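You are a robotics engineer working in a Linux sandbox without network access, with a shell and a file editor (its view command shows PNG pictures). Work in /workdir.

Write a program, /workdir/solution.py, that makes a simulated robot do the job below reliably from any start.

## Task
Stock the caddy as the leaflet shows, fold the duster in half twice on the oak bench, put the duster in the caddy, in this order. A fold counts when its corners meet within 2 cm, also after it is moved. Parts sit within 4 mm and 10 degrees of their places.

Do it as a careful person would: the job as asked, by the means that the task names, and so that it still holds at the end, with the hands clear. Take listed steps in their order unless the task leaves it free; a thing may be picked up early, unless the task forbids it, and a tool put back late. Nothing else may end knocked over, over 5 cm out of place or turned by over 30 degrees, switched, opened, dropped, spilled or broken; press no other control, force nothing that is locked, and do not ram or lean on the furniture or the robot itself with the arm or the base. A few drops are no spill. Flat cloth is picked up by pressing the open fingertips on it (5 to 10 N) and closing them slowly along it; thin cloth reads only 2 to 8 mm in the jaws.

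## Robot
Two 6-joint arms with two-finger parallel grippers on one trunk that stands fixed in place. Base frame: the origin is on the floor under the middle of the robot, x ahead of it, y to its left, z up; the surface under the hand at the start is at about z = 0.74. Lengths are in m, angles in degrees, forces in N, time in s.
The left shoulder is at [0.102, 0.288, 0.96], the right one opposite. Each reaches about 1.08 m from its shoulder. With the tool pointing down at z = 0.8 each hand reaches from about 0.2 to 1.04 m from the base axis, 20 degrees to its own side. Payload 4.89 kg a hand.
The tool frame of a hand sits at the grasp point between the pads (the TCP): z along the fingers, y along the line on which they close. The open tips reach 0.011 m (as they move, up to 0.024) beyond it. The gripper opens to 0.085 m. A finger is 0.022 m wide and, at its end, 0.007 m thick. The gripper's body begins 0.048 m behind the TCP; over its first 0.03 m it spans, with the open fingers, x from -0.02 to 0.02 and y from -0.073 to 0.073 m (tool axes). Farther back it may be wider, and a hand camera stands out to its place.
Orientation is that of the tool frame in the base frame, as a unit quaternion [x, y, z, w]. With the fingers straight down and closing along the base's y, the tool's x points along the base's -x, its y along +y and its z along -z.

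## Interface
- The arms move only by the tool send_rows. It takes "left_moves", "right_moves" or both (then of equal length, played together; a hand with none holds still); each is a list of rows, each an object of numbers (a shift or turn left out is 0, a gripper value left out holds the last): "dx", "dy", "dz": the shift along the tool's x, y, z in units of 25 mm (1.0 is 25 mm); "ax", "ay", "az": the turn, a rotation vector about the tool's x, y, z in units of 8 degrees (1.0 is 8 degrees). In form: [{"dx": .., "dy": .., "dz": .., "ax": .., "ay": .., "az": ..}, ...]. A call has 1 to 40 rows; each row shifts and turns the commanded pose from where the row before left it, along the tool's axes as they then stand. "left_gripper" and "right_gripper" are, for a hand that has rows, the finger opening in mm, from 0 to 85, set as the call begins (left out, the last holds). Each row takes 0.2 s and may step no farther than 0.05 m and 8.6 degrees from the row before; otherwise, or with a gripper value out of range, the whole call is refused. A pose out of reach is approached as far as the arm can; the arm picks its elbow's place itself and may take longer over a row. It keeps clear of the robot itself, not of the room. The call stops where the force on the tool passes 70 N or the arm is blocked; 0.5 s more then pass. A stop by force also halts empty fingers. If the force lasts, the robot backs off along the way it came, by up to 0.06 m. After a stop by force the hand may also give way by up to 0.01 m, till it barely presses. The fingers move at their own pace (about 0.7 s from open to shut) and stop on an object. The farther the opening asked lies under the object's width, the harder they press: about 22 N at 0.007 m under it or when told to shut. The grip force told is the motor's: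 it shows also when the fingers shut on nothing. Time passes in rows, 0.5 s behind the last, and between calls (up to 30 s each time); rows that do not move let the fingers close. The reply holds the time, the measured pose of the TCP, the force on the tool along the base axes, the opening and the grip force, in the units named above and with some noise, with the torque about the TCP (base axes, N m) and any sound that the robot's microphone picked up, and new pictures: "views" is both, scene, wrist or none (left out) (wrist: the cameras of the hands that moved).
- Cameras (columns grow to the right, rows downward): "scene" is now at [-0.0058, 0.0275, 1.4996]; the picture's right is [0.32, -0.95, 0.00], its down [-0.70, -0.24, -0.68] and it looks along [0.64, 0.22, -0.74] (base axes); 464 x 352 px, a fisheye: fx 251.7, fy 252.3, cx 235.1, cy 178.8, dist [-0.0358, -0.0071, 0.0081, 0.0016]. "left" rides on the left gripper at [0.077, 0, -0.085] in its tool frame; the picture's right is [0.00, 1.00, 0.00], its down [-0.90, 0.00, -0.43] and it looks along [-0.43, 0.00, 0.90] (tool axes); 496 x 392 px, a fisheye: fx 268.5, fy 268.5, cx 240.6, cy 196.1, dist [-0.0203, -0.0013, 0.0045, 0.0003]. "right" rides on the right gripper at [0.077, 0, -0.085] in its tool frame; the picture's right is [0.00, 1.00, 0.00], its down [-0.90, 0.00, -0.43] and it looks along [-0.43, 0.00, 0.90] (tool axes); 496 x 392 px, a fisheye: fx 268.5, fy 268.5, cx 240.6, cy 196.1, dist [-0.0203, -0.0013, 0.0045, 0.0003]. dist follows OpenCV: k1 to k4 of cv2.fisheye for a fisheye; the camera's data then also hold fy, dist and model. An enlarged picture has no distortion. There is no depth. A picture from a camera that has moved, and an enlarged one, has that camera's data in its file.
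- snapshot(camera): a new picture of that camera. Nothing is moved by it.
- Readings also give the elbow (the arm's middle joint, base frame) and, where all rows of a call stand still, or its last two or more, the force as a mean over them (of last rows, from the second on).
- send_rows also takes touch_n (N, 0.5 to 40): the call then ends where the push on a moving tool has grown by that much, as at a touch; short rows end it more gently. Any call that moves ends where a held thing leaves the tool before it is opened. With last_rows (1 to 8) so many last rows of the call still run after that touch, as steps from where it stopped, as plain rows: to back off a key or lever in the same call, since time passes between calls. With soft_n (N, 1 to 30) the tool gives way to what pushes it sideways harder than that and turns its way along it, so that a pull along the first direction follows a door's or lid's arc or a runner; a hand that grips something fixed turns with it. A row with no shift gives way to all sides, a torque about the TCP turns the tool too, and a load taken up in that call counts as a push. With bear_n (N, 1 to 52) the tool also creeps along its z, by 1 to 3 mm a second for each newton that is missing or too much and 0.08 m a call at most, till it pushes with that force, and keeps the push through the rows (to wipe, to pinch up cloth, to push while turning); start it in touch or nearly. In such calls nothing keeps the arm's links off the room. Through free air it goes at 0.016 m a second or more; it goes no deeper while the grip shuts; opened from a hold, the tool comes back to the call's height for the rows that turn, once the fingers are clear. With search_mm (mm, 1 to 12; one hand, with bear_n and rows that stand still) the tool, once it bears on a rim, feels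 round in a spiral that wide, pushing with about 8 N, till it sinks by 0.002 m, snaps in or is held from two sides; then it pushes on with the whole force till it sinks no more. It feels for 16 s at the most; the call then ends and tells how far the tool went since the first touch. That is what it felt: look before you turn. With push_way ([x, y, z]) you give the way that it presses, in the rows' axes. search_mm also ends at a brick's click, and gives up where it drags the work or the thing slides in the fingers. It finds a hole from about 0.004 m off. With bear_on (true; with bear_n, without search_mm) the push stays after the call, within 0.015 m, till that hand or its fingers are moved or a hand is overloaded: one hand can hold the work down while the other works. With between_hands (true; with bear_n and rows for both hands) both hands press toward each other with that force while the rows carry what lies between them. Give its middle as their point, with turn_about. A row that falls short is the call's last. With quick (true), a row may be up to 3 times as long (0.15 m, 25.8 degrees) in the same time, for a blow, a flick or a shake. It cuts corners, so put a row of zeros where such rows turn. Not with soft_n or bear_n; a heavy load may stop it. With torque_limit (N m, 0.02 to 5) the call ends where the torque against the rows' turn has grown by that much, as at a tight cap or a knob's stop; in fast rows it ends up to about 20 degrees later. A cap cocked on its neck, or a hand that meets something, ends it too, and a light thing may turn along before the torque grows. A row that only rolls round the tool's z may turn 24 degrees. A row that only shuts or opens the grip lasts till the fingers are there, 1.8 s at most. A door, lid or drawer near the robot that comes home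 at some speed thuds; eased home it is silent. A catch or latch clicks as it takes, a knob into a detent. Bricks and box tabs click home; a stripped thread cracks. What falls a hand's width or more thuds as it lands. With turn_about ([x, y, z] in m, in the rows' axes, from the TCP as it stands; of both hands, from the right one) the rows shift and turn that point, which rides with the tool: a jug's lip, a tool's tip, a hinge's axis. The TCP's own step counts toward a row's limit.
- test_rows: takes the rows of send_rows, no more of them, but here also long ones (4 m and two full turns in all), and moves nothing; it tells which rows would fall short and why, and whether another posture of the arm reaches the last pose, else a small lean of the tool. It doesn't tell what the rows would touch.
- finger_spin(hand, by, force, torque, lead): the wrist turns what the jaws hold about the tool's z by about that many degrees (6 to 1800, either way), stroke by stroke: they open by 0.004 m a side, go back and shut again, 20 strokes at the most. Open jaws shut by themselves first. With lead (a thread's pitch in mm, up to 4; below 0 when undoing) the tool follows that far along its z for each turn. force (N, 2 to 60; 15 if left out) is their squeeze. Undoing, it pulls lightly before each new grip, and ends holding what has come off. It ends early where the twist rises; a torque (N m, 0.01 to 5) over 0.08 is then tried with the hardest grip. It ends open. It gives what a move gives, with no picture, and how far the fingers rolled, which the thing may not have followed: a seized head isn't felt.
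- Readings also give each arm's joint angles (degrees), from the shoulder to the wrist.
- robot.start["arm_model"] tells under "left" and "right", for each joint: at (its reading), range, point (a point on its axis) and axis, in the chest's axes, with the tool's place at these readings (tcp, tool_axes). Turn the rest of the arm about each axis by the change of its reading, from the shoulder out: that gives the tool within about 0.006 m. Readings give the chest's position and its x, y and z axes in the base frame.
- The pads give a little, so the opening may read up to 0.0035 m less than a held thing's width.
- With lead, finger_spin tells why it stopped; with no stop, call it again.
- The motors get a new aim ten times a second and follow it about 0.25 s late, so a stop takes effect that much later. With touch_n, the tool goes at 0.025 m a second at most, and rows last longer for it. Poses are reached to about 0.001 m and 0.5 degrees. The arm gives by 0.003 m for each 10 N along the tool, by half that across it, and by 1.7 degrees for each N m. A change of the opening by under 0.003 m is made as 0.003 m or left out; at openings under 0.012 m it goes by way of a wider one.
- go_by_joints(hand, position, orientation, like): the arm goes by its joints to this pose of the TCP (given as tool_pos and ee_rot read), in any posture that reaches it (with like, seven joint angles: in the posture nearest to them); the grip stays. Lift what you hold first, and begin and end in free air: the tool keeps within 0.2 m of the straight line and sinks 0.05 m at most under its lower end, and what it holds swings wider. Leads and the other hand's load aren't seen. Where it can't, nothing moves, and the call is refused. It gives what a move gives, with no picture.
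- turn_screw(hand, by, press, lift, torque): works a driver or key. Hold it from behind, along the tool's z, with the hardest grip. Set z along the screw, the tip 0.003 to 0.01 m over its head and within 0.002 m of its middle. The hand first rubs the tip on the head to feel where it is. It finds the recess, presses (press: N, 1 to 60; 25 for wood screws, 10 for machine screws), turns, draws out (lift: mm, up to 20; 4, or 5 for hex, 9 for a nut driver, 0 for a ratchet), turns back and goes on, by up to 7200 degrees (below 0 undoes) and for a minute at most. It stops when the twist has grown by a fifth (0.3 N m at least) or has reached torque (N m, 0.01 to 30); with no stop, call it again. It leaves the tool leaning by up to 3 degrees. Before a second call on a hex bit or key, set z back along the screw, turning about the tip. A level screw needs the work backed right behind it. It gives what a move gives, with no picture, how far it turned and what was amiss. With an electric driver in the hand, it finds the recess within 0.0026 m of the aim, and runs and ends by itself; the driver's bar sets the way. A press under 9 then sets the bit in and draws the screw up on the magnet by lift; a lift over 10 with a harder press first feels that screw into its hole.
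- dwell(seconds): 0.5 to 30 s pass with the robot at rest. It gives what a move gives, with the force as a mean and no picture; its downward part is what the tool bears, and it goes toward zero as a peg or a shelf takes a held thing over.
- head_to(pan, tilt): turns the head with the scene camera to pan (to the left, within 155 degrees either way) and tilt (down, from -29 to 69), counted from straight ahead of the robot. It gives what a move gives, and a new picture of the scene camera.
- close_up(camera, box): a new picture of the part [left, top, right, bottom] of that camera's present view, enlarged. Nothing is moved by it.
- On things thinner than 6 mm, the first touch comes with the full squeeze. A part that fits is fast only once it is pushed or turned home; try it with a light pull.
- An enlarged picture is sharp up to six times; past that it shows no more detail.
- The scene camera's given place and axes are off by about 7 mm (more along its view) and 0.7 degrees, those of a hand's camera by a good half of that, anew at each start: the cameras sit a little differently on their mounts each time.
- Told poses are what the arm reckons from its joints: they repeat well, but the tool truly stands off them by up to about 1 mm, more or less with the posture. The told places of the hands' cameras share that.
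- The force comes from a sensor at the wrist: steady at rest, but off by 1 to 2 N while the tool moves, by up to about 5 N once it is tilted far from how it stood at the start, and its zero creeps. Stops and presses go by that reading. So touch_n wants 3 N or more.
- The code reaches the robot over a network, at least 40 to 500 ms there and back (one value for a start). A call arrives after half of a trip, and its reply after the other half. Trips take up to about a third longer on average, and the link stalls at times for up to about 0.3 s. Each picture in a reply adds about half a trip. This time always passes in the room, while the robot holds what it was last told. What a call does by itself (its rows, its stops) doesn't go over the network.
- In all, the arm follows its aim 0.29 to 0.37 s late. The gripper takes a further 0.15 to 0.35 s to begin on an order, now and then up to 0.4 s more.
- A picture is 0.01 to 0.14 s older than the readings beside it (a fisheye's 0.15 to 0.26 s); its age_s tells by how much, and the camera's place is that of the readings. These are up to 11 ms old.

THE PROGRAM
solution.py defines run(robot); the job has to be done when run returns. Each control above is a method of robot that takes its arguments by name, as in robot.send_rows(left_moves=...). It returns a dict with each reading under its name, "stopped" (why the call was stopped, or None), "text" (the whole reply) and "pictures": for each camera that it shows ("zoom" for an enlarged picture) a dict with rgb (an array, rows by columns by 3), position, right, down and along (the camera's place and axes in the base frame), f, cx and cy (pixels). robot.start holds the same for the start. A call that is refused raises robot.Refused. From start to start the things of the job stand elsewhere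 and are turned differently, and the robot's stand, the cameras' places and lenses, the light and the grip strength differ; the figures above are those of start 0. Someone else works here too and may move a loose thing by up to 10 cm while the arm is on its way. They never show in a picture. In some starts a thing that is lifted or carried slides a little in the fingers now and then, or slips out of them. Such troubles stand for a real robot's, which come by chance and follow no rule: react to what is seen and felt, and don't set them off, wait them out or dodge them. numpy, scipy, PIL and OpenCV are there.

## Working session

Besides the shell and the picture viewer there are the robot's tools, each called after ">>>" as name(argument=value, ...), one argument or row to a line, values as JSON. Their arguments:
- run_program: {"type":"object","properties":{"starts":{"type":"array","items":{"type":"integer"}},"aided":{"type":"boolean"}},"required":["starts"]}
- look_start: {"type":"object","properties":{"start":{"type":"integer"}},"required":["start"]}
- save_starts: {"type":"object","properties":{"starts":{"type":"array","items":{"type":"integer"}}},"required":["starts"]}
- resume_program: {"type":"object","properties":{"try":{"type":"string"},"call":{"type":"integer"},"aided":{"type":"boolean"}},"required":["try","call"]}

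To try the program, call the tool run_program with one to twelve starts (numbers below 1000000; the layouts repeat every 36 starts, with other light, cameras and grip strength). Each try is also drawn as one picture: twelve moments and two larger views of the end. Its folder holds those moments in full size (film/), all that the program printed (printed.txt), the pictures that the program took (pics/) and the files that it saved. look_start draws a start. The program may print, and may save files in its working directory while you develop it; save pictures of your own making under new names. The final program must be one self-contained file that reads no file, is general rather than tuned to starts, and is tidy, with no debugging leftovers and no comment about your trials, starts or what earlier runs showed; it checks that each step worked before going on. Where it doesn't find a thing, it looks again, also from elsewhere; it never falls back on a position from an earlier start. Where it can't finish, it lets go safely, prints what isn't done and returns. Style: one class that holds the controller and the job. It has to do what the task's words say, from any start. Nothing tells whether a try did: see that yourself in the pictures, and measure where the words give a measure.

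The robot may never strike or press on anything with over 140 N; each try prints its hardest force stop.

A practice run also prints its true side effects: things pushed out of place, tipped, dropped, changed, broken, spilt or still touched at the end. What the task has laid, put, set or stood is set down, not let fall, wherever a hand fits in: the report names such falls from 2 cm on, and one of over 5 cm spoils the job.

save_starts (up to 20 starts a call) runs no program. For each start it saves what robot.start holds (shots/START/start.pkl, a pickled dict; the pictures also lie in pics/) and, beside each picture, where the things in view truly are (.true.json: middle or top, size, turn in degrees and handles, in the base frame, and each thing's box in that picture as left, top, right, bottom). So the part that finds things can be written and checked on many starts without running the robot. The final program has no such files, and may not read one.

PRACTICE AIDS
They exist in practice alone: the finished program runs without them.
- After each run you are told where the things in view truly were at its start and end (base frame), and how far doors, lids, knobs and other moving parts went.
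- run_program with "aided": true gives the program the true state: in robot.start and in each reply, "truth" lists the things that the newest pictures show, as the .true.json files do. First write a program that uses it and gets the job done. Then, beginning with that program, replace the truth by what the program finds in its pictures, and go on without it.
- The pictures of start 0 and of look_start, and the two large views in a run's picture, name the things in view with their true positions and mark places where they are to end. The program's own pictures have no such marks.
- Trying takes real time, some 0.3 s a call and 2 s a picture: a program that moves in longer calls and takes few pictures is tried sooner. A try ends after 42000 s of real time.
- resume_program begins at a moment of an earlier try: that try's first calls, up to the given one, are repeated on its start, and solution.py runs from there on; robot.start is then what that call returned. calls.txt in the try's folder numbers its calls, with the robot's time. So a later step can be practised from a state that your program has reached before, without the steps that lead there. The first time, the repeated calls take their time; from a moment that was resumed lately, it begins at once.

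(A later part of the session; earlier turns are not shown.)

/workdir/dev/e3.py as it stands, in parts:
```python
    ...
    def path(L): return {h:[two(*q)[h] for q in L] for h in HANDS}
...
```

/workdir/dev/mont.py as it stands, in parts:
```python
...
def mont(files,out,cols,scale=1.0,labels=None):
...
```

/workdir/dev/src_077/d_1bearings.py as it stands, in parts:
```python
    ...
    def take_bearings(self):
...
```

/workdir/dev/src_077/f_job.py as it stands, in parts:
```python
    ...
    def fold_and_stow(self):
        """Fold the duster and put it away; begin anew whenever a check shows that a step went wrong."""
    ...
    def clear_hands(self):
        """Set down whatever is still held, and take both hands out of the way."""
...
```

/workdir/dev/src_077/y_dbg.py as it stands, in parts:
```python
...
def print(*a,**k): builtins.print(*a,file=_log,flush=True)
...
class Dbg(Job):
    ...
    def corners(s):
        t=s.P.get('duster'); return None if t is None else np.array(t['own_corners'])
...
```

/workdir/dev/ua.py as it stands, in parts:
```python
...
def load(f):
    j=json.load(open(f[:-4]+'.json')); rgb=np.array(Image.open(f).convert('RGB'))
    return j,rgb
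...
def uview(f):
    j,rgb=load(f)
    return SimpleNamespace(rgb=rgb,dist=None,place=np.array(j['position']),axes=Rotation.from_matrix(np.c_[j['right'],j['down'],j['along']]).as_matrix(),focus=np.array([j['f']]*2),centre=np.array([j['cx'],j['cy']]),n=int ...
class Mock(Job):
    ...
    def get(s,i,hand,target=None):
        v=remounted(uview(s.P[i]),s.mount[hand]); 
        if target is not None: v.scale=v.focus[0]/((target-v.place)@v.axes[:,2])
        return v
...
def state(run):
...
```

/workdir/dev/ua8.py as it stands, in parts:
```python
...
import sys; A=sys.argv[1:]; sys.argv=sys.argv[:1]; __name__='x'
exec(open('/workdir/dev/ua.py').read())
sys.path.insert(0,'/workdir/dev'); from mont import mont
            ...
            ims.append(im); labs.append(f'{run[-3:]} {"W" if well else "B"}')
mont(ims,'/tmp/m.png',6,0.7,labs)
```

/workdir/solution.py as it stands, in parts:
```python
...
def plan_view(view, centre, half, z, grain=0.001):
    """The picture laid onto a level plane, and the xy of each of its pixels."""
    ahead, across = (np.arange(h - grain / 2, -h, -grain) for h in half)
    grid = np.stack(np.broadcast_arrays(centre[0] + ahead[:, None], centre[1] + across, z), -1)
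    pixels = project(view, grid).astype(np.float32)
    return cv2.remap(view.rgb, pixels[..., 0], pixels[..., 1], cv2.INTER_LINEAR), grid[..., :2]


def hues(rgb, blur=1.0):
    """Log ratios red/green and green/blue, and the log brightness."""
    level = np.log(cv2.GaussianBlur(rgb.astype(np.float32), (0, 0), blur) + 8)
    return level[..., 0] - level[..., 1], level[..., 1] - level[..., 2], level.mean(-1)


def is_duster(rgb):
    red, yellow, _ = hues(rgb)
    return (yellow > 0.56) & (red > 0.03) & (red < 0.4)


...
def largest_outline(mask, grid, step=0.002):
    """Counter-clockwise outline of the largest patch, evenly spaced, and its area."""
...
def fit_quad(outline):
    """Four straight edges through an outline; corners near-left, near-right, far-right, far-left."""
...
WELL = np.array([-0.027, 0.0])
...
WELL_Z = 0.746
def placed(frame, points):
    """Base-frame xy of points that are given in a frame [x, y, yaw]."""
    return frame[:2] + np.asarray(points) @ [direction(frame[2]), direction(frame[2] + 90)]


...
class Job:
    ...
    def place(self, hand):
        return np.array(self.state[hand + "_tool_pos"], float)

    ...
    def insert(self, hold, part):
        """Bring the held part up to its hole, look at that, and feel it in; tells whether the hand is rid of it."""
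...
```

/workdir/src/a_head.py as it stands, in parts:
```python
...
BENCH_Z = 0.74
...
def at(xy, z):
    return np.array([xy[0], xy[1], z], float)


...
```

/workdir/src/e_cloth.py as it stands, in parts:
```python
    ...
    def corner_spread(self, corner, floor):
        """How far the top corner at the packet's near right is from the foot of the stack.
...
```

```bash
cd /workdir; sed -n 1,40p src/y_dbg.py; cat dev/mk2.sh; cat > src/z10.py <<'EOF'


class Probe(Job):
    def call(self, control, **arguments):
        reply = super().call(control, **arguments)
        for thing in reply.get("truth") or []:
            if thing.get("name") == "duster" and "own_corners" in thing:
                self.true = np.array(thing["own_corners"])
        return reply

    def check_corners(self, packet, floor, margin=0.0):
        spread = self.corner_spread(packet.corners[1], floor)
        c = self.true[self.true[:, 2].argsort()]
        rel = np.round((c - at(packet.corners[1], floor)) * 1000).astype(int).tolist()
        print("SPREAD", "W" if floor > BENCH_Z else "B", "%.1f true %.1f" % (spread * 1000, np.linalg.norm(c[:, None] - c, axis=-1).max() * 1000), rel)


def run(robot):
    global PATIENCE
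    PATIENCE = 1100
    job = Probe(robot)
    job.take_bearings()
    try:
        job.fold_and_stow()
    except Trouble as t:
        print("Trouble", t)
    job.clear_hands()
EOF
bash dev/mk2.sh z10.py; python -c "import solution"
```

```text
import pickle, time, builtins, traceback
from PIL import Image
np.set_printoptions(precision=4,suppress=True,linewidth=200)
_log=open('log.txt','w')
def print(*a,**k): builtins.print(*a,file=_log,flush=True)
TN={'brush':'stubby brush'}
def mm(v): return np.round(np.array(v)*1000,1).tolist()
_locate=locate_part
def locate_part(views,part):
    s=Dbg.me; t0=time.time(); f=_locate(views,part); t=s.P.get(TN.get(part.name,part.name)); o=f'  LOC {part.name} '
    if f is not None:
        c=f.foot+f.axis*part.heights[-1]/2; o+=f'c {mm(c)} tilt {np.degrees(np.arccos(f.axis[2])):.0f} hd {heading(f.axis):.0f} q {np.round(f.quality,2)} tot {f.total:.0f}'
        if t: o+=f" ERR {mm(c-t['centre'])} truetilt {t['tilt']}"
    print(o,f'{time.time()-t0:.1f}s'); return f
class Dbg(Job):
    n=0; k=0; truth=None; tag='it'; t0=time.time(); P={}; nv=0
    def __init__(s,robot):
        Job.__init__(s,robot); Dbg.me=s; s.take(robot.start)
    def take(s,r):
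        if r.get('truth') is not None:
            s.truth=r['truth']
            for t in s.truth:
                if 'top' in t: continue
                old=s.P.get(t['name'])
                if old and 'centre' in t and np.linalg.norm(np.subtract(old['centre'],t['centre']))>0.003: print('   truth:',t['name'],t['centre'],'tilt',t.get('tilt'),'yaw',t.get('yaw'),'c',s.n)
                s.P[t['name']]=t
    def spread_out(s):
        q=Job.spread_out(s); s.quad('SHEET',q); return q
    def take_overhang(s,*a):
        try: return Job.take_overhang(s,*a)
        finally: print('JAWS open',mm([s.opening(h) for h in HANDS]))
    def debug(s,tag): s.measure(placed(s.caddy, WELL), PACKET, 0.01, 0.035)
    cap=2500; wide=50; low=True
    def quad(s,tag,q):
        C=s.corners(); o=f"{tag} edges {mm(q.edges)} stray {mm(q.stray)} gaps {mm(q.gaps)} rel {mm(q.corners-s.work[:2])}"
        if C is not None:
            D=np.linalg.norm(C[:,None]-C,axis=-1)*1000
            o+=f"\n     TRUE {mm(C-s.work)} d01,12,23,30,02,13 {np.round([D[0,1],D[1,2],D[2,3],D[3,0],D[0,2],D[1,3]]).astype(int).tolist()}"
        print(o,s.stamp())
#!/bin/bash
cd /workdir/src; cat a_head.py $(ls b_*.py 2>/dev/null) c_motion.py $(ls d_*.py 2>/dev/null) e_cloth.py $(ls f_*.py 2>/dev/null) "$@" > ../solution.py; python3 -m py_compile ../solution.py
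```

>>> run_program(
  starts=[400,401,402,403,404,405,406,407,408,409,410,411],
  aided=true,
)

```text
start 400: the program ran to its end; ended at 1145 s after 474 calls; force stops 0; side effects: none; picture: runs/078_start400/film.png
truly, at the start (base frame, m): stubby brush middle [0.639, 0.45, 0.786], turned -144.0 degrees; air puffer middle [0.513, 0.48, 0.795], turned -8.0 degrees; cleaner bottle middle [0.668, 0.387, 0.785], turned 97.0 degrees; swab tube middle [0.597, 0.461, 0.783], turned 119.0 degrees; duster middle [0.718, 0.129, 0.762], its own corners [[0.663, 0.102, 0.741], [0.637, 0.184, 0.741], [0.799, 0.139, 0.741], [0.748, 0.027, 0.741]], 22% lying open; oak bench top [0.778, 0.13, 0.74], turned -90.0 degrees; caddy top [0.621, -0.175, 0.746], turned -90.0 degrees; caddy middle [0.648, -0.175, 0.755], turned -90.0 degrees; cleaning job board middle [0.623, 0.431, 0.744], turned -103.0 degrees
truly, at the end (base frame, m): stubby brush middle [0.639, 0.45, 0.786], turned -144.0 degrees; air puffer middle [0.513, 0.48, 0.795], turned -8.0 degrees; cleaner bottle middle [0.668, 0.387, 0.785], turned 97.0 degrees; swab tube middle [0.597, 0.461, 0.783], turned 119.0 degrees; duster middle [0.593, -0.007, 0.76], its own corners [[0.508, -0.014, 0.741], [0.497, -0.009, 0.747], [0.58, -0.039, 0.741], [0.556, -0.025, 0.741]], 15% lying open; oak bench top [0.778, 0.13, 0.74], turned -90.0 degrees; caddy top [0.621, -0.175, 0.746], turned -90.0 degrees; cleaning job board middle [0.623, 0.431, 0.744], turned -103.0 degrees
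SPREAD B 9.6 true 10.5 [[4, 6, 1], [-1, 5, 5], [1, 3, 6], [-2, 1, 8]]
Folding anew: the right jaws read 3.2 mm on 4 layers.
Trouble the duster could not be folded neatly in the time allowed for it

start 401: the program ran to its end; ended at 634 s after 273 calls; force stops 0; side effects: none; picture: runs/078_start401/film.png
truly, at the start (base frame, m): stubby brush middle [0.577, 0.311, 0.786], turned -43.0 degrees; air puffer middle [0.426, 0.362, 0.795], turned 84.0 degrees; cleaner bottle middle [0.454, 0.432, 0.785], turned 13.0 degrees; swab tube middle [0.665, 0.39, 0.783], turned 20.0 degrees; duster middle [0.619, 0.037, 0.759], its own corners [[0.56, -0.011, 0.741], [0.527, 0.083, 0.741], [0.69, 0.0, 0.741], [0.666, -0.058, 0.741]], 22% lying open; oak bench top [0.678, 0.03, 0.74], turned -90.0 degrees; caddy top [0.521, -0.275, 0.746], turned -90.0 degrees; cleaning job board middle [0.548, 0.365, 0.744], turned -90.0 degrees; caddy middle [0.548, -0.275, 0.755], turned -90.0 degrees; leaflet middle [0.851, 0.035, 0.873], turned -96.0 degrees
truly, at the end (base frame, m): stubby brush middle [0.577, 0.311, 0.786], turned -43.0 degrees; air puffer middle [0.426, 0.362, 0.795], turned 84.0 degrees; cleaner bottle middle [0.454, 0.432, 0.785], turned 13.0 degrees; swab tube middle [0.665, 0.39, 0.783], turned 20.0 degrees; duster middle [0.521, -0.282, 0.75], its own corners [[0.445, -0.353, 0.76], [0.441, -0.351, 0.759], [0.443, -0.352, 0.748], [0.445, -0.353, 0.747]], 27% lying open; oak bench top [0.678, 0.03, 0.74], turned -90.0 degrees; caddy top [0.521, -0.275, 0.746], turned -90.0 degrees; cleaning job board middle [0.548, 0.365, 0.744], turned -90.0 degrees; caddy middle [0.548, -0.275, 0.755], turned -90.0 degrees
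SPREAD B 12.5 true 13.9 [[6, 3, 1], [4, 3, 3], [-1, 4, 13], [3, 4, 13]]
SPREAD W 15.8 true 13.0 [[3, 4, 1], [1, 5, 2], [-1, 6, 13], [3, 4, 14]]

start 402: the program ran to its end; ended at 854 s after 341 calls; force stops 0; side effects: none; picture: runs/078_start402/film.png
truly, at the start (base frame, m): stubby brush middle [0.576, 0.358, 0.786], turned -56.0 degrees; air puffer middle [0.782, 0.34, 0.761], turned -98.0 degrees; cleaner bottle middle [0.584, 0.277, 0.785], turned -105.0 degrees; swab tube middle [0.646, 0.244, 0.783], turned 160.0 degrees; duster middle [0.662, -0.008, 0.764], its own corners [[0.608, -0.057, 0.741], [0.565, 0.022, 0.746], [0.688, -0.027, 0.798], [0.68, -0.11, 0.741]], 19% lying open; oak bench top [0.728, -0.02, 0.74], turned -90.0 degrees; caddy top [0.571, -0.325, 0.746], turned -90.0 degrees; cleaning job board middle [0.598, 0.315, 0.744], turned -90.0 degrees; caddy middle [0.598, -0.325, 0.755], turned -90.0 degrees; leaflet middle [0.924, 0.064, 0.873], turned -90.0 degrees
truly, at the end (base frame, m): stubby brush middle [0.576, 0.358, 0.786], turned -56.0 degrees; air puffer middle [0.782, 0.34, 0.761], turned -98.0 degrees; cleaner bottle middle [0.584, 0.277, 0.785], turned -105.0 degrees; swab tube middle [0.646, 0.244, 0.783], turned 160.0 degrees; duster middle [0.572, -0.327, 0.75], its own corners [[0.491, -0.396, 0.747], [0.494, -0.4, 0.752], [0.493, -0.403, 0.753], [0.505, -0.401, 0.754]], 27% lying open; oak bench top [0.728, -0.02, 0.74], turned -90.0 degrees; caddy top [0.571, -0.325, 0.746], turned -90.0 degrees; cleaning job board middle [0.598, 0.315, 0.744], turned -90.0 degrees; caddy middle [0.598, -0.325, 0.755], turned -90.0 degrees
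Folding anew: the first fold is not neat.
SPREAD B 26.8 true 11.6 [[5, 8, 1], [13, 3, 4], [2, 2, 5], [13, 4, 8]]
SPREAD W 30.2 true 16.4 [[-2, 7, 1], [1, 3, 6], [0, 0, 7], [12, 2, 8]]

start 403: the program ran to its end; ended at 868 s after 340 calls; force stops 0; side effects: none; picture: runs/078_start403/film.png
truly, at the start (base frame, m): stubby brush middle [0.58, 0.335, 0.786], turned 75.0 degrees; air puffer middle [0.772, 0.321, 0.795], turned -52.0 degrees; cleaner bottle middle [0.665, 0.342, 0.785], turned -105.0 degrees; swab tube middle [0.535, 0.411, 0.783], turned -122.0 degrees; duster middle [0.701, 0.087, 0.759], its own corners [[0.617, 0.042, 0.743], [0.614, 0.15, 0.741], [0.683, 0.078, 0.789], [0.701, -0.018, 0.741]], 22% lying open; oak bench top [0.778, 0.03, 0.74], turned -90.0 degrees; caddy top [0.621, -0.275, 0.746], turned -90.0 degrees; cleaning job board middle [0.648, 0.365, 0.744], turned -90.0 degrees; caddy middle [0.648, -0.275, 0.755], turned -90.0 degrees
truly, at the end (base frame, m): stubby brush middle [0.58, 0.335, 0.786], turned 75.0 degrees; air puffer middle [0.772, 0.321, 0.795], turned -52.0 degrees; cleaner bottle middle [0.665, 0.342, 0.785], turned -105.0 degrees; swab tube middle [0.535, 0.411, 0.783], turned -122.0 degrees; duster middle [0.621, -0.277, 0.75], its own corners [[0.542, -0.35, 0.749], [0.547, -0.348, 0.75], [0.549, -0.353, 0.76], [0.545, -0.35, 0.747]], 27% lying open; oak bench top [0.778, 0.03, 0.74], turned -90.0 degrees; caddy top [0.621, -0.275, 0.746], turned -90.0 degrees; cleaning job board middle [0.648, 0.365, 0.744], turned -90.0 degrees
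SPREAD B 16.6 true 13.3 [[0, 3, 1], [-1, 2, 2], [2, 3, 4], [0, 0, 14]]
SPREAD W 19.3 true 13.9 [[1, 4, 1], [-2, 4, 3], [3, 6, 4], [5, 1, 14]]

start 404: the program ran to its end; ended at 619 s after 264 calls; force stops 0; side effects: none; picture: runs/078_start404/film.png
truly, at the start (base frame, m): stubby brush middle [0.528, 0.537, 0.786], turned 50.0 degrees; air puffer middle [0.572, 0.336, 0.761], turned 5.0 degrees; cleaner bottle middle [0.675, 0.351, 0.754], turned 4.0 degrees; swab tube middle [0.49, 0.469, 0.783], turned 165.0 degrees; duster middle [0.618, 0.153, 0.762], its own corners [[0.561, 0.091, 0.752], [0.531, 0.193, 0.741], [0.643, 0.113, 0.79], [0.689, 0.073, 0.741]], 19% lying open; oak bench top [0.678, 0.13, 0.74], turned -90.0 degrees; caddy top [0.521, -0.175, 0.746], turned -90.0 degrees; cleaning job board middle [0.548, 0.465, 0.744], turned -90.0 degrees; caddy middle [0.548, -0.175, 0.755], turned -90.0 degrees; leaflet middle [0.802, 0.177, 0.873], turned -93.0 degrees
truly, at the end (base frame, m): stubby brush middle [0.528, 0.537, 0.786], turned 50.0 degrees; air puffer middle [0.613, 0.356, 0.761], turned -82.0 degrees; cleaner bottle middle [0.692, 0.354, 0.754], turned 6.0 degrees; swab tube middle [0.49, 0.469, 0.783], turned 165.0 degrees; duster middle [0.521, -0.18, 0.75], its own corners [[0.445, -0.255, 0.758], [0.451, -0.254, 0.747], [0.444, -0.251, 0.753], [0.443, -0.254, 0.755]], 27% lying open; oak bench top [0.678, 0.13, 0.74], turned -90.0 degrees; caddy top [0.521, -0.175, 0.746], turned -90.0 degrees; cleaning job board middle [0.548, 0.465, 0.744], turned -90.0 degrees
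SPREAD B 10.9 true 13.5 [[9, 0, 1], [3, 3, 7], [0, -1, 9], [-1, 0, 10]]
SPREAD W 13.2 true 12.6 [[7, 0, 1], [0, 3, 7], [-1, 0, 9], [1, -1, 12]]

start 405: the program ran to its end; ended at 1232 s after 497 calls; force stops 0; side effects: none; picture: runs/078_start405/film.png
truly, at the start (base frame, m): stubby brush middle [0.659, 0.195, 0.752], turned 180.0 degrees; air puffer middle [0.654, 0.305, 0.795], turned 57.0 degrees; cleaner bottle middle [0.558, 0.201, 0.754], turned 2.0 degrees; swab tube middle [0.433, 0.262, 0.783], turned 98.0 degrees; duster middle [0.592, 0.032, 0.761], its own corners [[0.512, -0.005, 0.741], [0.499, 0.084, 0.741], [0.596, 0.001, 0.781], [0.633, -0.048, 0.741]], 21% lying open; oak bench top [0.678, -0.02, 0.74], turned -90.0 degrees; caddy top [0.521, -0.325, 0.746], turned -90.0 degrees; cleaning job board middle [0.548, 0.315, 0.744], turned -90.0 degrees; caddy middle [0.548, -0.325, 0.755], turned -90.0 degrees; leaflet middle [0.844, 0.063, 0.873], turned -93.0 degrees
truly, at the end (base frame, m): stubby brush middle [0.742, 0.205, 0.752], turned -176.0 degrees; air puffer middle [0.654, 0.305, 0.795], turned 57.0 degrees; cleaner bottle middle [0.684, 0.219, 0.754], turned -73.0 degrees; swab tube middle [0.45, 0.224, 0.754], turned -112.0 degrees; duster middle [0.529, -0.32, 0.756], its own corners [[0.455, -0.398, 0.749], [0.463, -0.397, 0.757], [0.491, -0.289, 0.747], [0.479, -0.313, 0.747]], 24% lying open; oak bench top [0.678, -0.02, 0.74], turned -90.0 degrees; caddy top [0.521, -0.325, 0.746], turned -90.0 degrees; cleaning job board middle [0.548, 0.315, 0.744], turned -90.0 degrees; caddy middle [0.548, -0.325, 0.755], turned -90.0 degrees
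Folding anew: the first fold is not neat.
SPREAD B 28.7 true 24.3 [[13, 1, 2], [16, -1, 3], [0, 1, 8], [9, 9, 24]]
Folding anew: the duster does not lie neatly in the caddy.
Trouble the duster could not be folded neatly in the time allowed for it

start 406: the program ran to its end; ended at 913 s after 367 calls; force stops 0; side effects: none; picture: runs/078_start406/film.png
truly, at the start (base frame, m): stubby brush middle [0.641, 0.329, 0.786], turned 164.0 degrees; air puffer middle [0.499, 0.374, 0.795], turned -80.0 degrees; cleaner bottle middle [0.718, 0.204, 0.754], turned -176.0 degrees; swab tube middle [0.591, 0.322, 0.783], turned 78.0 degrees; duster middle [0.707, 0.038, 0.759], its own corners [[0.647, 0.012, 0.741], [0.61, 0.086, 0.741], [0.733, -0.01, 0.77], [0.723, -0.045, 0.746]], 20% lying open; oak bench top [0.728, -0.02, 0.74], turned -90.0 degrees; caddy top [0.571, -0.325, 0.746], turned -90.0 degrees; caddy middle [0.598, -0.325, 0.755], turned -90.0 degrees; cleaning job board middle [0.598, 0.315, 0.744], turned -90.0 degrees; leaflet middle [0.905, -0.042, 0.873], turned -95.0 degrees
truly, at the end (base frame, m): stubby brush middle [0.641, 0.329, 0.786], turned 164.0 degrees; air puffer middle [0.499, 0.374, 0.795], turned -80.0 degrees; cleaner bottle middle [0.752, 0.215, 0.754], turned -149.0 degrees; swab tube middle [0.591, 0.322, 0.783], turned 78.0 degrees; duster middle [0.57, -0.329, 0.75], its own corners [[0.497, -0.408, 0.757], [0.492, -0.403, 0.756], [0.495, -0.401, 0.749], [0.496, -0.4, 0.747]], 27% lying open; oak bench top [0.728, -0.02, 0.74], turned -90.0 degrees; caddy top [0.571, -0.325, 0.746], turned -90.0 degrees; cleaning job board middle [0.598, 0.315, 0.744], turned -90.0 degrees; caddy middle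 [0.598, -0.325, 0.755], turned -90.0 degrees
SPREAD B 12.0 true 13.6 [[8, 7, 1], [7, 5, 3], [-2, 5, 10], [3, 2, 11]]
SPREAD W 11.5 true 12.8 [[2, 9, 1], [1, 8, 3], [-2, 6, 10], [3, 1, 11]]

start 407: the program ran to its end; ended at 506 s after 201 calls; force stops 0; side effects: none; picture: runs/078_start407/film.png
truly, at the start (base frame, m): stubby brush middle [0.706, 0.239, 0.786], turned -50.0 degrees; air puffer middle [0.658, 0.329, 0.795], turned -95.0 degrees; cleaner bottle middle [0.574, 0.37, 0.785], turned -78.0 degrees; swab tube middle [0.623, 0.257, 0.783], turned -23.0 degrees; duster middle [0.633, -0.03, 0.761], its own corners [[0.58, -0.069, 0.741], [0.535, 0.012, 0.743], [0.632, -0.047, 0.795], [0.679, -0.14, 0.741]], 22% lying open; oak bench top [0.728, -0.02, 0.74], turned -90.0 degrees; caddy top [0.571, -0.325, 0.746], turned -90.0 degrees; caddy middle [0.598, -0.325, 0.755], turned -90.0 degrees; cleaning job board middle [0.593, 0.312, 0.744], turned -90.0 degrees; leaflet middle [0.864, -0.035, 0.873], turned -94.0 degrees
truly, at the end (base frame, m): stubby brush middle [0.706, 0.239, 0.786], turned -50.0 degrees; air puffer middle [0.658, 0.329, 0.795], turned -95.0 degrees; cleaner bottle middle [0.574, 0.37, 0.785], turned -78.0 degrees; swab tube middle [0.623, 0.257, 0.783], turned -23.0 degrees; duster middle [0.572, -0.33, 0.75], its own corners [[0.498, -0.406, 0.756], [0.496, -0.405, 0.75], [0.496, -0.402, 0.748], [0.499, -0.403, 0.747]], 27% lying open; oak bench top [0.728, -0.02, 0.74], turned -90.0 degrees; caddy top [0.571, -0.325, 0.746], turned -90.0 degrees; cleaning job board middle [0.593, 0.312, 0.744], turned -90.0 degrees; caddy middle [0.598, -0.325, 0.755], turned -90.0 degrees
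SPREAD B 9.5 true 10.8 [[2, 2, 1], [10, 4, 1], [6, 5, 2], [2, 2, 8]]
SPREAD W 10.9 true 9.5 [[4, 5, 1], [1, 6, 2], [1, 3, 4], [3, 2, 10]]

start 408: the program ran to its end; ended at 497 s after 201 calls; force stops 0; side effects: none; picture: runs/078_start408/film.png
truly, at the start (base frame, m): stubby brush middle [0.573, 0.308, 0.786], turned -164.0 degrees; air puffer middle [0.492, 0.294, 0.795], turned -34.0 degrees; cleaner bottle middle [0.702, 0.385, 0.785], turned -101.0 degrees; swab tube middle [0.752, 0.315, 0.749], turned 89.0 degrees; duster middle [0.675, -0.004, 0.761], its own corners [[0.615, -0.058, 0.741], [0.584, 0.031, 0.741], [0.742, -0.031, 0.741], [0.705, -0.109, 0.741]], 21% lying open; oak bench top [0.728, -0.02, 0.74], turned -90.0 degrees; caddy top [0.571, -0.325, 0.746], turned -90.0 degrees; cleaning job board middle [0.593, 0.315, 0.744], turned -90.0 degrees; caddy middle [0.598, -0.325, 0.755], turned -90.0 degrees
truly, at the end (base frame, m): stubby brush middle [0.573, 0.308, 0.786], turned -164.0 degrees; air puffer middle [0.492, 0.294, 0.795], turned -34.0 degrees; cleaner bottle middle [0.702, 0.385, 0.785], turned -101.0 degrees; swab tube middle [0.752, 0.315, 0.749], turned 89.0 degrees; duster middle [0.574, -0.329, 0.75], its own corners [[0.503, -0.407, 0.759], [0.5, -0.407, 0.75], [0.501, -0.403, 0.748], [0.504, -0.403, 0.747]], 27% lying open; oak bench top [0.728, -0.02, 0.74], turned -90.0 degrees; caddy top [0.571, -0.325, 0.746], turned -90.0 degrees; cleaning job board middle [0.593, 0.315, 0.744], turned -90.0 degrees; caddy middle [0.598, -0.325, 0.755], turned -90.0 degrees
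SPREAD B 39.2 true 14.0 [[2, 4, 1], [10, 6, 1], [7, 7, 2], [3, 4, 13]]
SPREAD W 15.5 true 12.7 [[4, 7, 1], [1, 7, 2], [0, 3, 4], [3, 3, 13]]

start 409: the program ran to its end; ended at 1134 s after 490 calls; force stops 0; side effects: none; picture: runs/078_start409/film.png
truly, at the start (base frame, m): stubby brush middle [0.537, 0.244, 0.786], turned -151.0 degrees; air puffer middle [0.497, 0.119, 0.761], turned -23.0 degrees; cleaner bottle middle [0.43, 0.313, 0.785], turned 53.0 degrees; swab tube middle [0.387, 0.247, 0.749], turned -93.0 degrees; duster middle [0.571, -0.045, 0.763], its own corners [[0.525, -0.095, 0.741], [0.488, -0.007, 0.741], [0.573, -0.06, 0.797], [0.589, -0.136, 0.741]], 19% lying open; oak bench top [0.678, -0.07, 0.74], turned -90.0 degrees; caddy top [0.521, -0.375, 0.746], turned -90.0 degrees; cleaning job board middle [0.548, 0.265, 0.744], turned -90.0 degrees; caddy middle [0.548, -0.375, 0.755], turned -90.0 degrees; leaflet middle [0.837, 0.036, 0.873], turned -95.0 degrees; door lever middle [1.022, 0.561, 1.021], turned to -0.0 degrees (shut 0.0, open 40.0)
truly, at the end (base frame, m): stubby brush middle [0.536, 0.247, 0.786], turned -152.0 degrees; air puffer middle [0.642, 0.178, 0.762], turned -90.0 degrees; cleaner bottle middle [0.43, 0.317, 0.785], turned 53.0 degrees; swab tube middle [0.387, 0.247, 0.749], turned -93.0 degrees; duster middle [0.588, -0.014, 0.752], its own corners [[0.699, 0.079, 0.752], [0.458, -0.045, 0.741], [0.67, -0.18, 0.751], [0.667, 0.097, 0.753]], 40% lying open; oak bench top [0.678, -0.07, 0.74], turned -90.0 degrees; caddy top [0.521, -0.375, 0.746], turned -90.0 degrees; caddy middle [0.548, -0.375, 0.755], turned -90.0 degrees; cleaning job board middle [0.547, 0.268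, 0.744], turned -91.0 degrees
truly, parts that move: door lever turns from 0 (shut) to 40 (open) degrees: -0 at the start, -0 to -0 on the way, -0 at the end
Folding anew: the first fold is not neat.
Folding anew: the first fold is not neat.
Trouble the duster could not be folded neatly in the time allowed for it

start 410: the program ran to its end; ended at 562 s after 221 calls; force stops 0; side effects: none; picture: runs/078_start410/film.png
truly, at the start (base frame, m): stubby brush middle [0.528, 0.395, 0.786], turned -60.0 degrees; air puffer middle [0.636, 0.39, 0.795], turned 159.0 degrees; cleaner bottle middle [0.815, 0.394, 0.754], turned 90.0 degrees; swab tube middle [0.555, 0.347, 0.783], turned -6.0 degrees; duster middle [0.695, 0.109, 0.759], its own corners [[0.635, 0.093, 0.741], [0.598, 0.155, 0.741], [0.695, 0.086, 0.774], [0.718, 0.04, 0.741]], 20% lying open; oak bench top [0.778, 0.08, 0.74], turned -90.0 degrees; caddy top [0.621, -0.225, 0.746], turned -90.0 degrees; cleaning job board middle [0.648, 0.415, 0.744], turned -90.0 degrees; caddy middle [0.648, -0.225, 0.755], turned -90.0 degrees; leaflet middle [0.923, 0.06, 0.873], turned -87.0 degrees
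truly, at the end (base frame, m): stubby brush middle [0.528, 0.395, 0.786], turned -60.0 degrees; air puffer middle [0.636, 0.39, 0.795], turned 159.0 degrees; cleaner bottle middle [0.815, 0.394, 0.754], turned 90.0 degrees; swab tube middle [0.555, 0.347, 0.783], turned -6.0 degrees; duster middle [0.623, -0.225, 0.75], its own corners [[0.542, -0.299, 0.755], [0.553, -0.296, 0.761], [0.545, -0.297, 0.747], [0.547, -0.299, 0.753]], 27% lying open; oak bench top [0.778, 0.08, 0.74], turned -90.0 degrees; caddy top [0.621, -0.225, 0.746], turned -90.0 degrees; cleaning job board middle [0.648, 0.415, 0.744], turned -90.0 degrees
SPREAD B 19.1 true 14.6 [[3, 7, 1], [8, 3, 7], [-2, 2, 8], [7, 6, 15]]
SPREAD W 20.7 true 16.2 [[0, 4, 1], [2, 2, 7], [-3, 2, 9], [8, 5, 15]]

start 411: the program ran to its end; ended at 1138 s after 420 calls; force stops 0; side effects: none; picture: runs/078_start411/film.png
truly, at the start (base frame, m): stubby brush middle [0.723, 0.306, 0.786], turned 64.0 degrees; air puffer middle [0.72, 0.375, 0.795], turned -174.0 degrees; cleaner bottle middle [0.446, 0.267, 0.754], turned -90.0 degrees; swab tube middle [0.653, 0.326, 0.783], turned -20.0 degrees; duster middle [0.619, -0.028, 0.762], its own corners [[0.572, -0.074, 0.741], [0.526, 0.011, 0.741], [0.651, -0.052, 0.796], [0.702, -0.116, 0.741]], 20% lying open; oak bench top [0.728, -0.02, 0.74], turned -90.0 degrees; caddy top [0.571, -0.325, 0.746], turned -90.0 degrees; cleaning job board middle [0.611, 0.31, 0.744], turned -90.0 degrees; caddy middle [0.598, -0.325, 0.755], turned -90.0 degrees
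truly, at the end (base frame, m): stubby brush middle [0.723, 0.306, 0.786], turned 64.0 degrees; air puffer middle [0.72, 0.375, 0.795], turned -174.0 degrees; cleaner bottle middle [0.446, 0.267, 0.754], turned -90.0 degrees; swab tube middle [0.653, 0.326, 0.783], turned -20.0 degrees; duster middle [0.574, -0.329, 0.751], its own corners [[0.501, -0.409, 0.749], [0.506, -0.406, 0.752], [0.498, -0.406, 0.75], [0.499, -0.399, 0.749]], 26% lying open; oak bench top [0.728, -0.02, 0.74], turned -90.0 degrees; caddy top [0.571, -0.325, 0.746], turned -90.0 degrees; caddy middle [0.598, -0.325, 0.755], turned -90.0 degrees; cleaning job board middle [0.611, 0.31, 0.744], turned -90.0 degrees
SPREAD B 44.4 true 12.2 [[11, 1, 1], [0, -1, 2], [12, 1, 3], [4, 1, 6]]
Folding anew: the left jaws read 3.4 mm on 4 layers.
SPREAD B 5.4 true 12.4 [[6, 1, 2], [2, 1, 3], [5, 13, 3], [9, 4, 5]]
SPREAD W 10.5 true 10.3 [[2, -1, 3], [0, 9, 3], [-1, 2, 4], [7, 2, 6]]
```

```bash
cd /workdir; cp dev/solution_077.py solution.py
cat > /tmp/t.py <<'EOF'
exec(open('/workdir/dev/ua.py').read())
import pickle,re,ast
D=[]
for s in range(400,412):
    run=f'078_start{s}'; m=state(run); L=[l for l in open(f'/workdir/runs/{run}/printed.txt') if l.startswith('SPREAD')]; k=0
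    for i,f in enumerate(m.P):
        j=json.load(open(f[:-4]+'.json'))
        if i>11 and j['along'][1]<-0.8 and j['position'][2]<0.9:
            v=m.get(i,'left'); v2=m.get(i+1,'left'); pv=m.get(i-1,'right'); l=L[k]; k+=1
            well=l.split()[1]=='W'; floor=WELL_Z if well else BENCH_Z
            c=placed(m.caddy,WELL) if well else np.array([pv.place[0],pv.place[1]])
            pic,grid=plan_view(pv,c,(0.115,0.115) if well else (0.125,0.125),BENCH_Z+(0.01 if well else 0.003))
            q=fit_quad(largest_outline(is_duster(pic),grid)[0]); corner=q.corners[1]
            D.append(dict(run=run,well=well,floor=floor,corner=corner,V=[v,v2],pv=pv,q=q,est=float(l.split()[2]),true=float(l.split()[4]),C=np.array(ast.literal_eval(l[l.index('[['):]))/1000+at(corner,floor)))
pickle.dump(D,open('/tmp/side2.pkl','wb'))
sys.path.insert(0,'/workdir/dev'); from mont import mont
ims,labs=[],[]
for d in D:
    if d['est']-d['true']<2.7: continue
    corner,floor=d['corner'],d['floor']; tip=None
    for v in d['V']:
        pic,grid=plan_view(v,corner+[0.01,-0.03],(0.028,0.045),floor); y=hues(pic)[1]
        o,a=largest_outline(y>np.median(y[-6:])+0.16,grid,0.001)
        if tip is None: tip=o[(o@[0.6,1]).argmin(),0]
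        sh=o[np.abs(o[:,0]-tip-0.001)<0.002,1].min(initial=corner[1])
        im=cv2.resize(pic,None,fx=4,fy=4); P=lambda t:tuple(map(int,((grid[0,0]-t[:2])*4000+2)[::-1]))
        cv2.polylines(im,[np.int32([P(t) for t in o])],True,(0,160,0),1); cv2.circle(im,P(np.array([tip,sh])),5,(255,0,0),1); cv2.circle(im,P(corner),3,(0,0,255),-1)
        for c in d['C']: cv2.circle(im,P(v.place+(c-v.place)*(v.place[2]-floor)/(v.place[2]-c[2])),2,(0,0,0),-1)
        ims.append(im); labs.append(f"{d['run'][-3:]} {'W' if d['well'] else 'B'} {d['est']} / {d['true']}")
mont(ims,'/tmp/m.png',4,0.9,labs)
EOF
python /tmp/t.py; grep -h JAWS runs/073_*/log.txt runs/069_*/log.txt | tr -d '\n' | sed 's/JAWS open//g'
```

```text
JAWS [[311, 142, -27], [308, 143, -26], [4, 144, -4], [5, 142, -8]] open [2.9, 2.3]JAWS [[6, -7, -10], [3, -6, -4], [2, -4, 0], [3, -3, 0]] open [4.1, 4.3]JAWS [[310, 140, -28], [5, 139, -6], [4, 140, -4], [302, 141, -22]] open [2.7, 2.4]JAWS [[4, -6, -9], [2, -3, -1], [1, -3, -2], [6, -9, -11]] open [4.1, 4.4]JAWS [[305, 135, -23], [5, 144, -5], [2, 135, -3], [306, 137, -27]] open [2.4, 2.4]JAWS [[7, -5, -10], [5, -3, -6], [5, -1, -4], [8, -7, -13]] open [3.6, 4.8]JAWS [[304, 143, -27], [306, 141, -27], [4, 140, -4], [2, 142, -1]] open [2.3, 2.3]JAWS [[5, -7, -9], [6, -4, -11], [0, -1, 2], [-1, -4, 1]] open [4.0, 4.3]JAWS [[312, 139, -28], [7, 141, -9], [3, 143, -2], [307, 142, -27]] open [2.9, 2.4]JAWS [[4, -5, -8], [0, -2, 2], [-2, -4, 4], [5, -8, -9]] open [4.0, 4.8]JAWS [[5, 141, -6], [0, 140, 2], [303, 142, -24], [306, 138, -25]] open [2.5, 2.5]JAWS [[5, -3, -3], [1, -3, 0], [8, -6, -11], [9, -3, -13]] open [4.0, 4.3]JAWS [[1, 142, 0], [2, 140, -4], [308, 143, -28], [302, 142, -26]] open [2.5, 2.5]JAWS [[2, -5, -2], [4, -4, -3], [9, -8, -14], [12, -8, -16]] open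 [4.0, 4.0]JAWS [[7, 141, -5], [310, 142, -27], [309, 141, -25], [11, 143, -9]] open [2.4, 2.4]JAWS [[5, -7, -5], [6, -8, -10], [6, -8, -9], [8, -7, -10]] open [3.9, 5.1]JAWS [[2, 130, -3], [2, 140, -2], [308, 138, -27], [303, 136, -27]] open [2.6, 2.6]JAWS [[2, 3, -1], [2, -3, -2], [3, -8, -7], [7, -4, -13]] open [4.3, 5.0]JAWS [[304, 144, -23], [306, 146, -27], [3, 141, -3], [4, 147, -3]] open [2.4, 2.4]JAWS [[8, -9, -12], [8, -10, -14], [3, -6, -1], [3, -8, -2]] open [4.1, 4.8]JAWS [[0, 143, 2], [301, 145, -18], [310, 146, -28], [5, 142, -7]] open [2.8, 2.4]JAWS [[1, -5, 0], [9, -7, -14], [6, -5, -11], [5, -4, -4]] open [4.1, 5.6]JAWS [[307, 150, -25], [307, 148, -27], [2, 142, -3], [4, 143, -4]] open [2.4, 2.4]JAWS [[7, -9, -12], [8, -8, -14], [3, -5, -2], [3, -3, -4]] open [4.1, 4.3]JAWS [[2, 140, 2], [305, 141, -22], [310, 137, -21], [7, 140, -6]] open [2.7, 2.4]JAWS [[0, -1, 1], [5, -6, -10], [3, -4, -9], [4, -1, -2]] open [4.1, 6.8]JAWS [[3, 144, -6], [5, 146, -7], [312, 141, -23], [306, 140, -25]] open [2.7, 2.4]JAWS [[2, -6, 0], [3, -7, -6], [0, -6, -4], [3, -5, -9]] open [4.4, 6.4]JAWS [[-1, 142, 1], [3, 142, -6], [308, 142, -28], [300, 147, -28]] open [2.4, 2.4]JAWS [[7, -6, -10], [11, -6, -14], [7, -2, -12], [9, -8, -14]] open [4.0, 4.4]JAWS [[314, 121, -27], [9, 144, -14], [0, 142, -2], [298, 142, -28]] open [2.3, 2.3]JAWS [[-10, 13, -34], [10, -5, -13], [1, -1, -1], [10, -9, -15]] open [5.7, 3.0]JAWS [[3, 141, -4], [3, 139, -2], [308, 143, -25], [307, 140, -27]] open [2.4, 2.4]JAWS [[7, -4, -8], [6, -2, -8], [6, -9, -9], [8, -6, -13]] open [4.1, 4.1]JAWS [[3, 140, -4], [3, 141, -2], [308, 146, -26], [305, 144, -27]] open [2.5, 2.5]JAWS [[6, -4, -6], [5, -3, -6], [5, -8, -7], [7, -4, -11]] open [3.9, 3.9]JAWS [[309, 143, -27], [5, 142, -5], [2, 141, 1], [304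, 147, -16]] open [2.8, 2.4]JAWS [[5, -1, -10], [6, -3, -8], [3, -2, -6], [6, -7, -11]] open [4.4, 6.8]JAWS [[311, 135, -26], [8, 147, -11], [3, 149, -2], [288, 114, -14]] open [2.7, 2.3]JAWS [[6, -3, -9], [9, -2, -11], [5, -6, -7], [16, 20, -20]] open [4.6, 4.9]JAWS [[2, 144, -1], [6, 140, -9], [313, 137, -27], [304, 144, -25]] open [2.7, 2.5]JAWS [[0, -4, 0], [6, -2, -6], [2, 0, -5], [4, -7, -6]] open [4.0, 4.5]JAWS [[306, 146, -18], [7, 145, -9], [8, 144, -12], [308, 148, -23]] open [2.4, 2.4]JAWS [[6, -4, -9], [9, -1, -10], [10, -1, -11], [9, -5, -12]] open [4.0, 4.4]JAWS [[2, 140, -3], [-1, 139, 2], [303, 148, -23], [305, 144, -24]] open [2.9, 2.9]JAWS [[6, -5, -9], [3, -3, -5], [6, -10, -10], [6, -6, -12]] open [4.1, 4.9]JAWS [[311, 137, -27], [308, 137, -18], [5, 143, -7], [6, 140, -10]] open [2.4, 2.4]JAWS [[8, -9, -12], [7, -8, -9], [7, -8, -8], [8, -5, -9]] open [4.1, 4.1]
```

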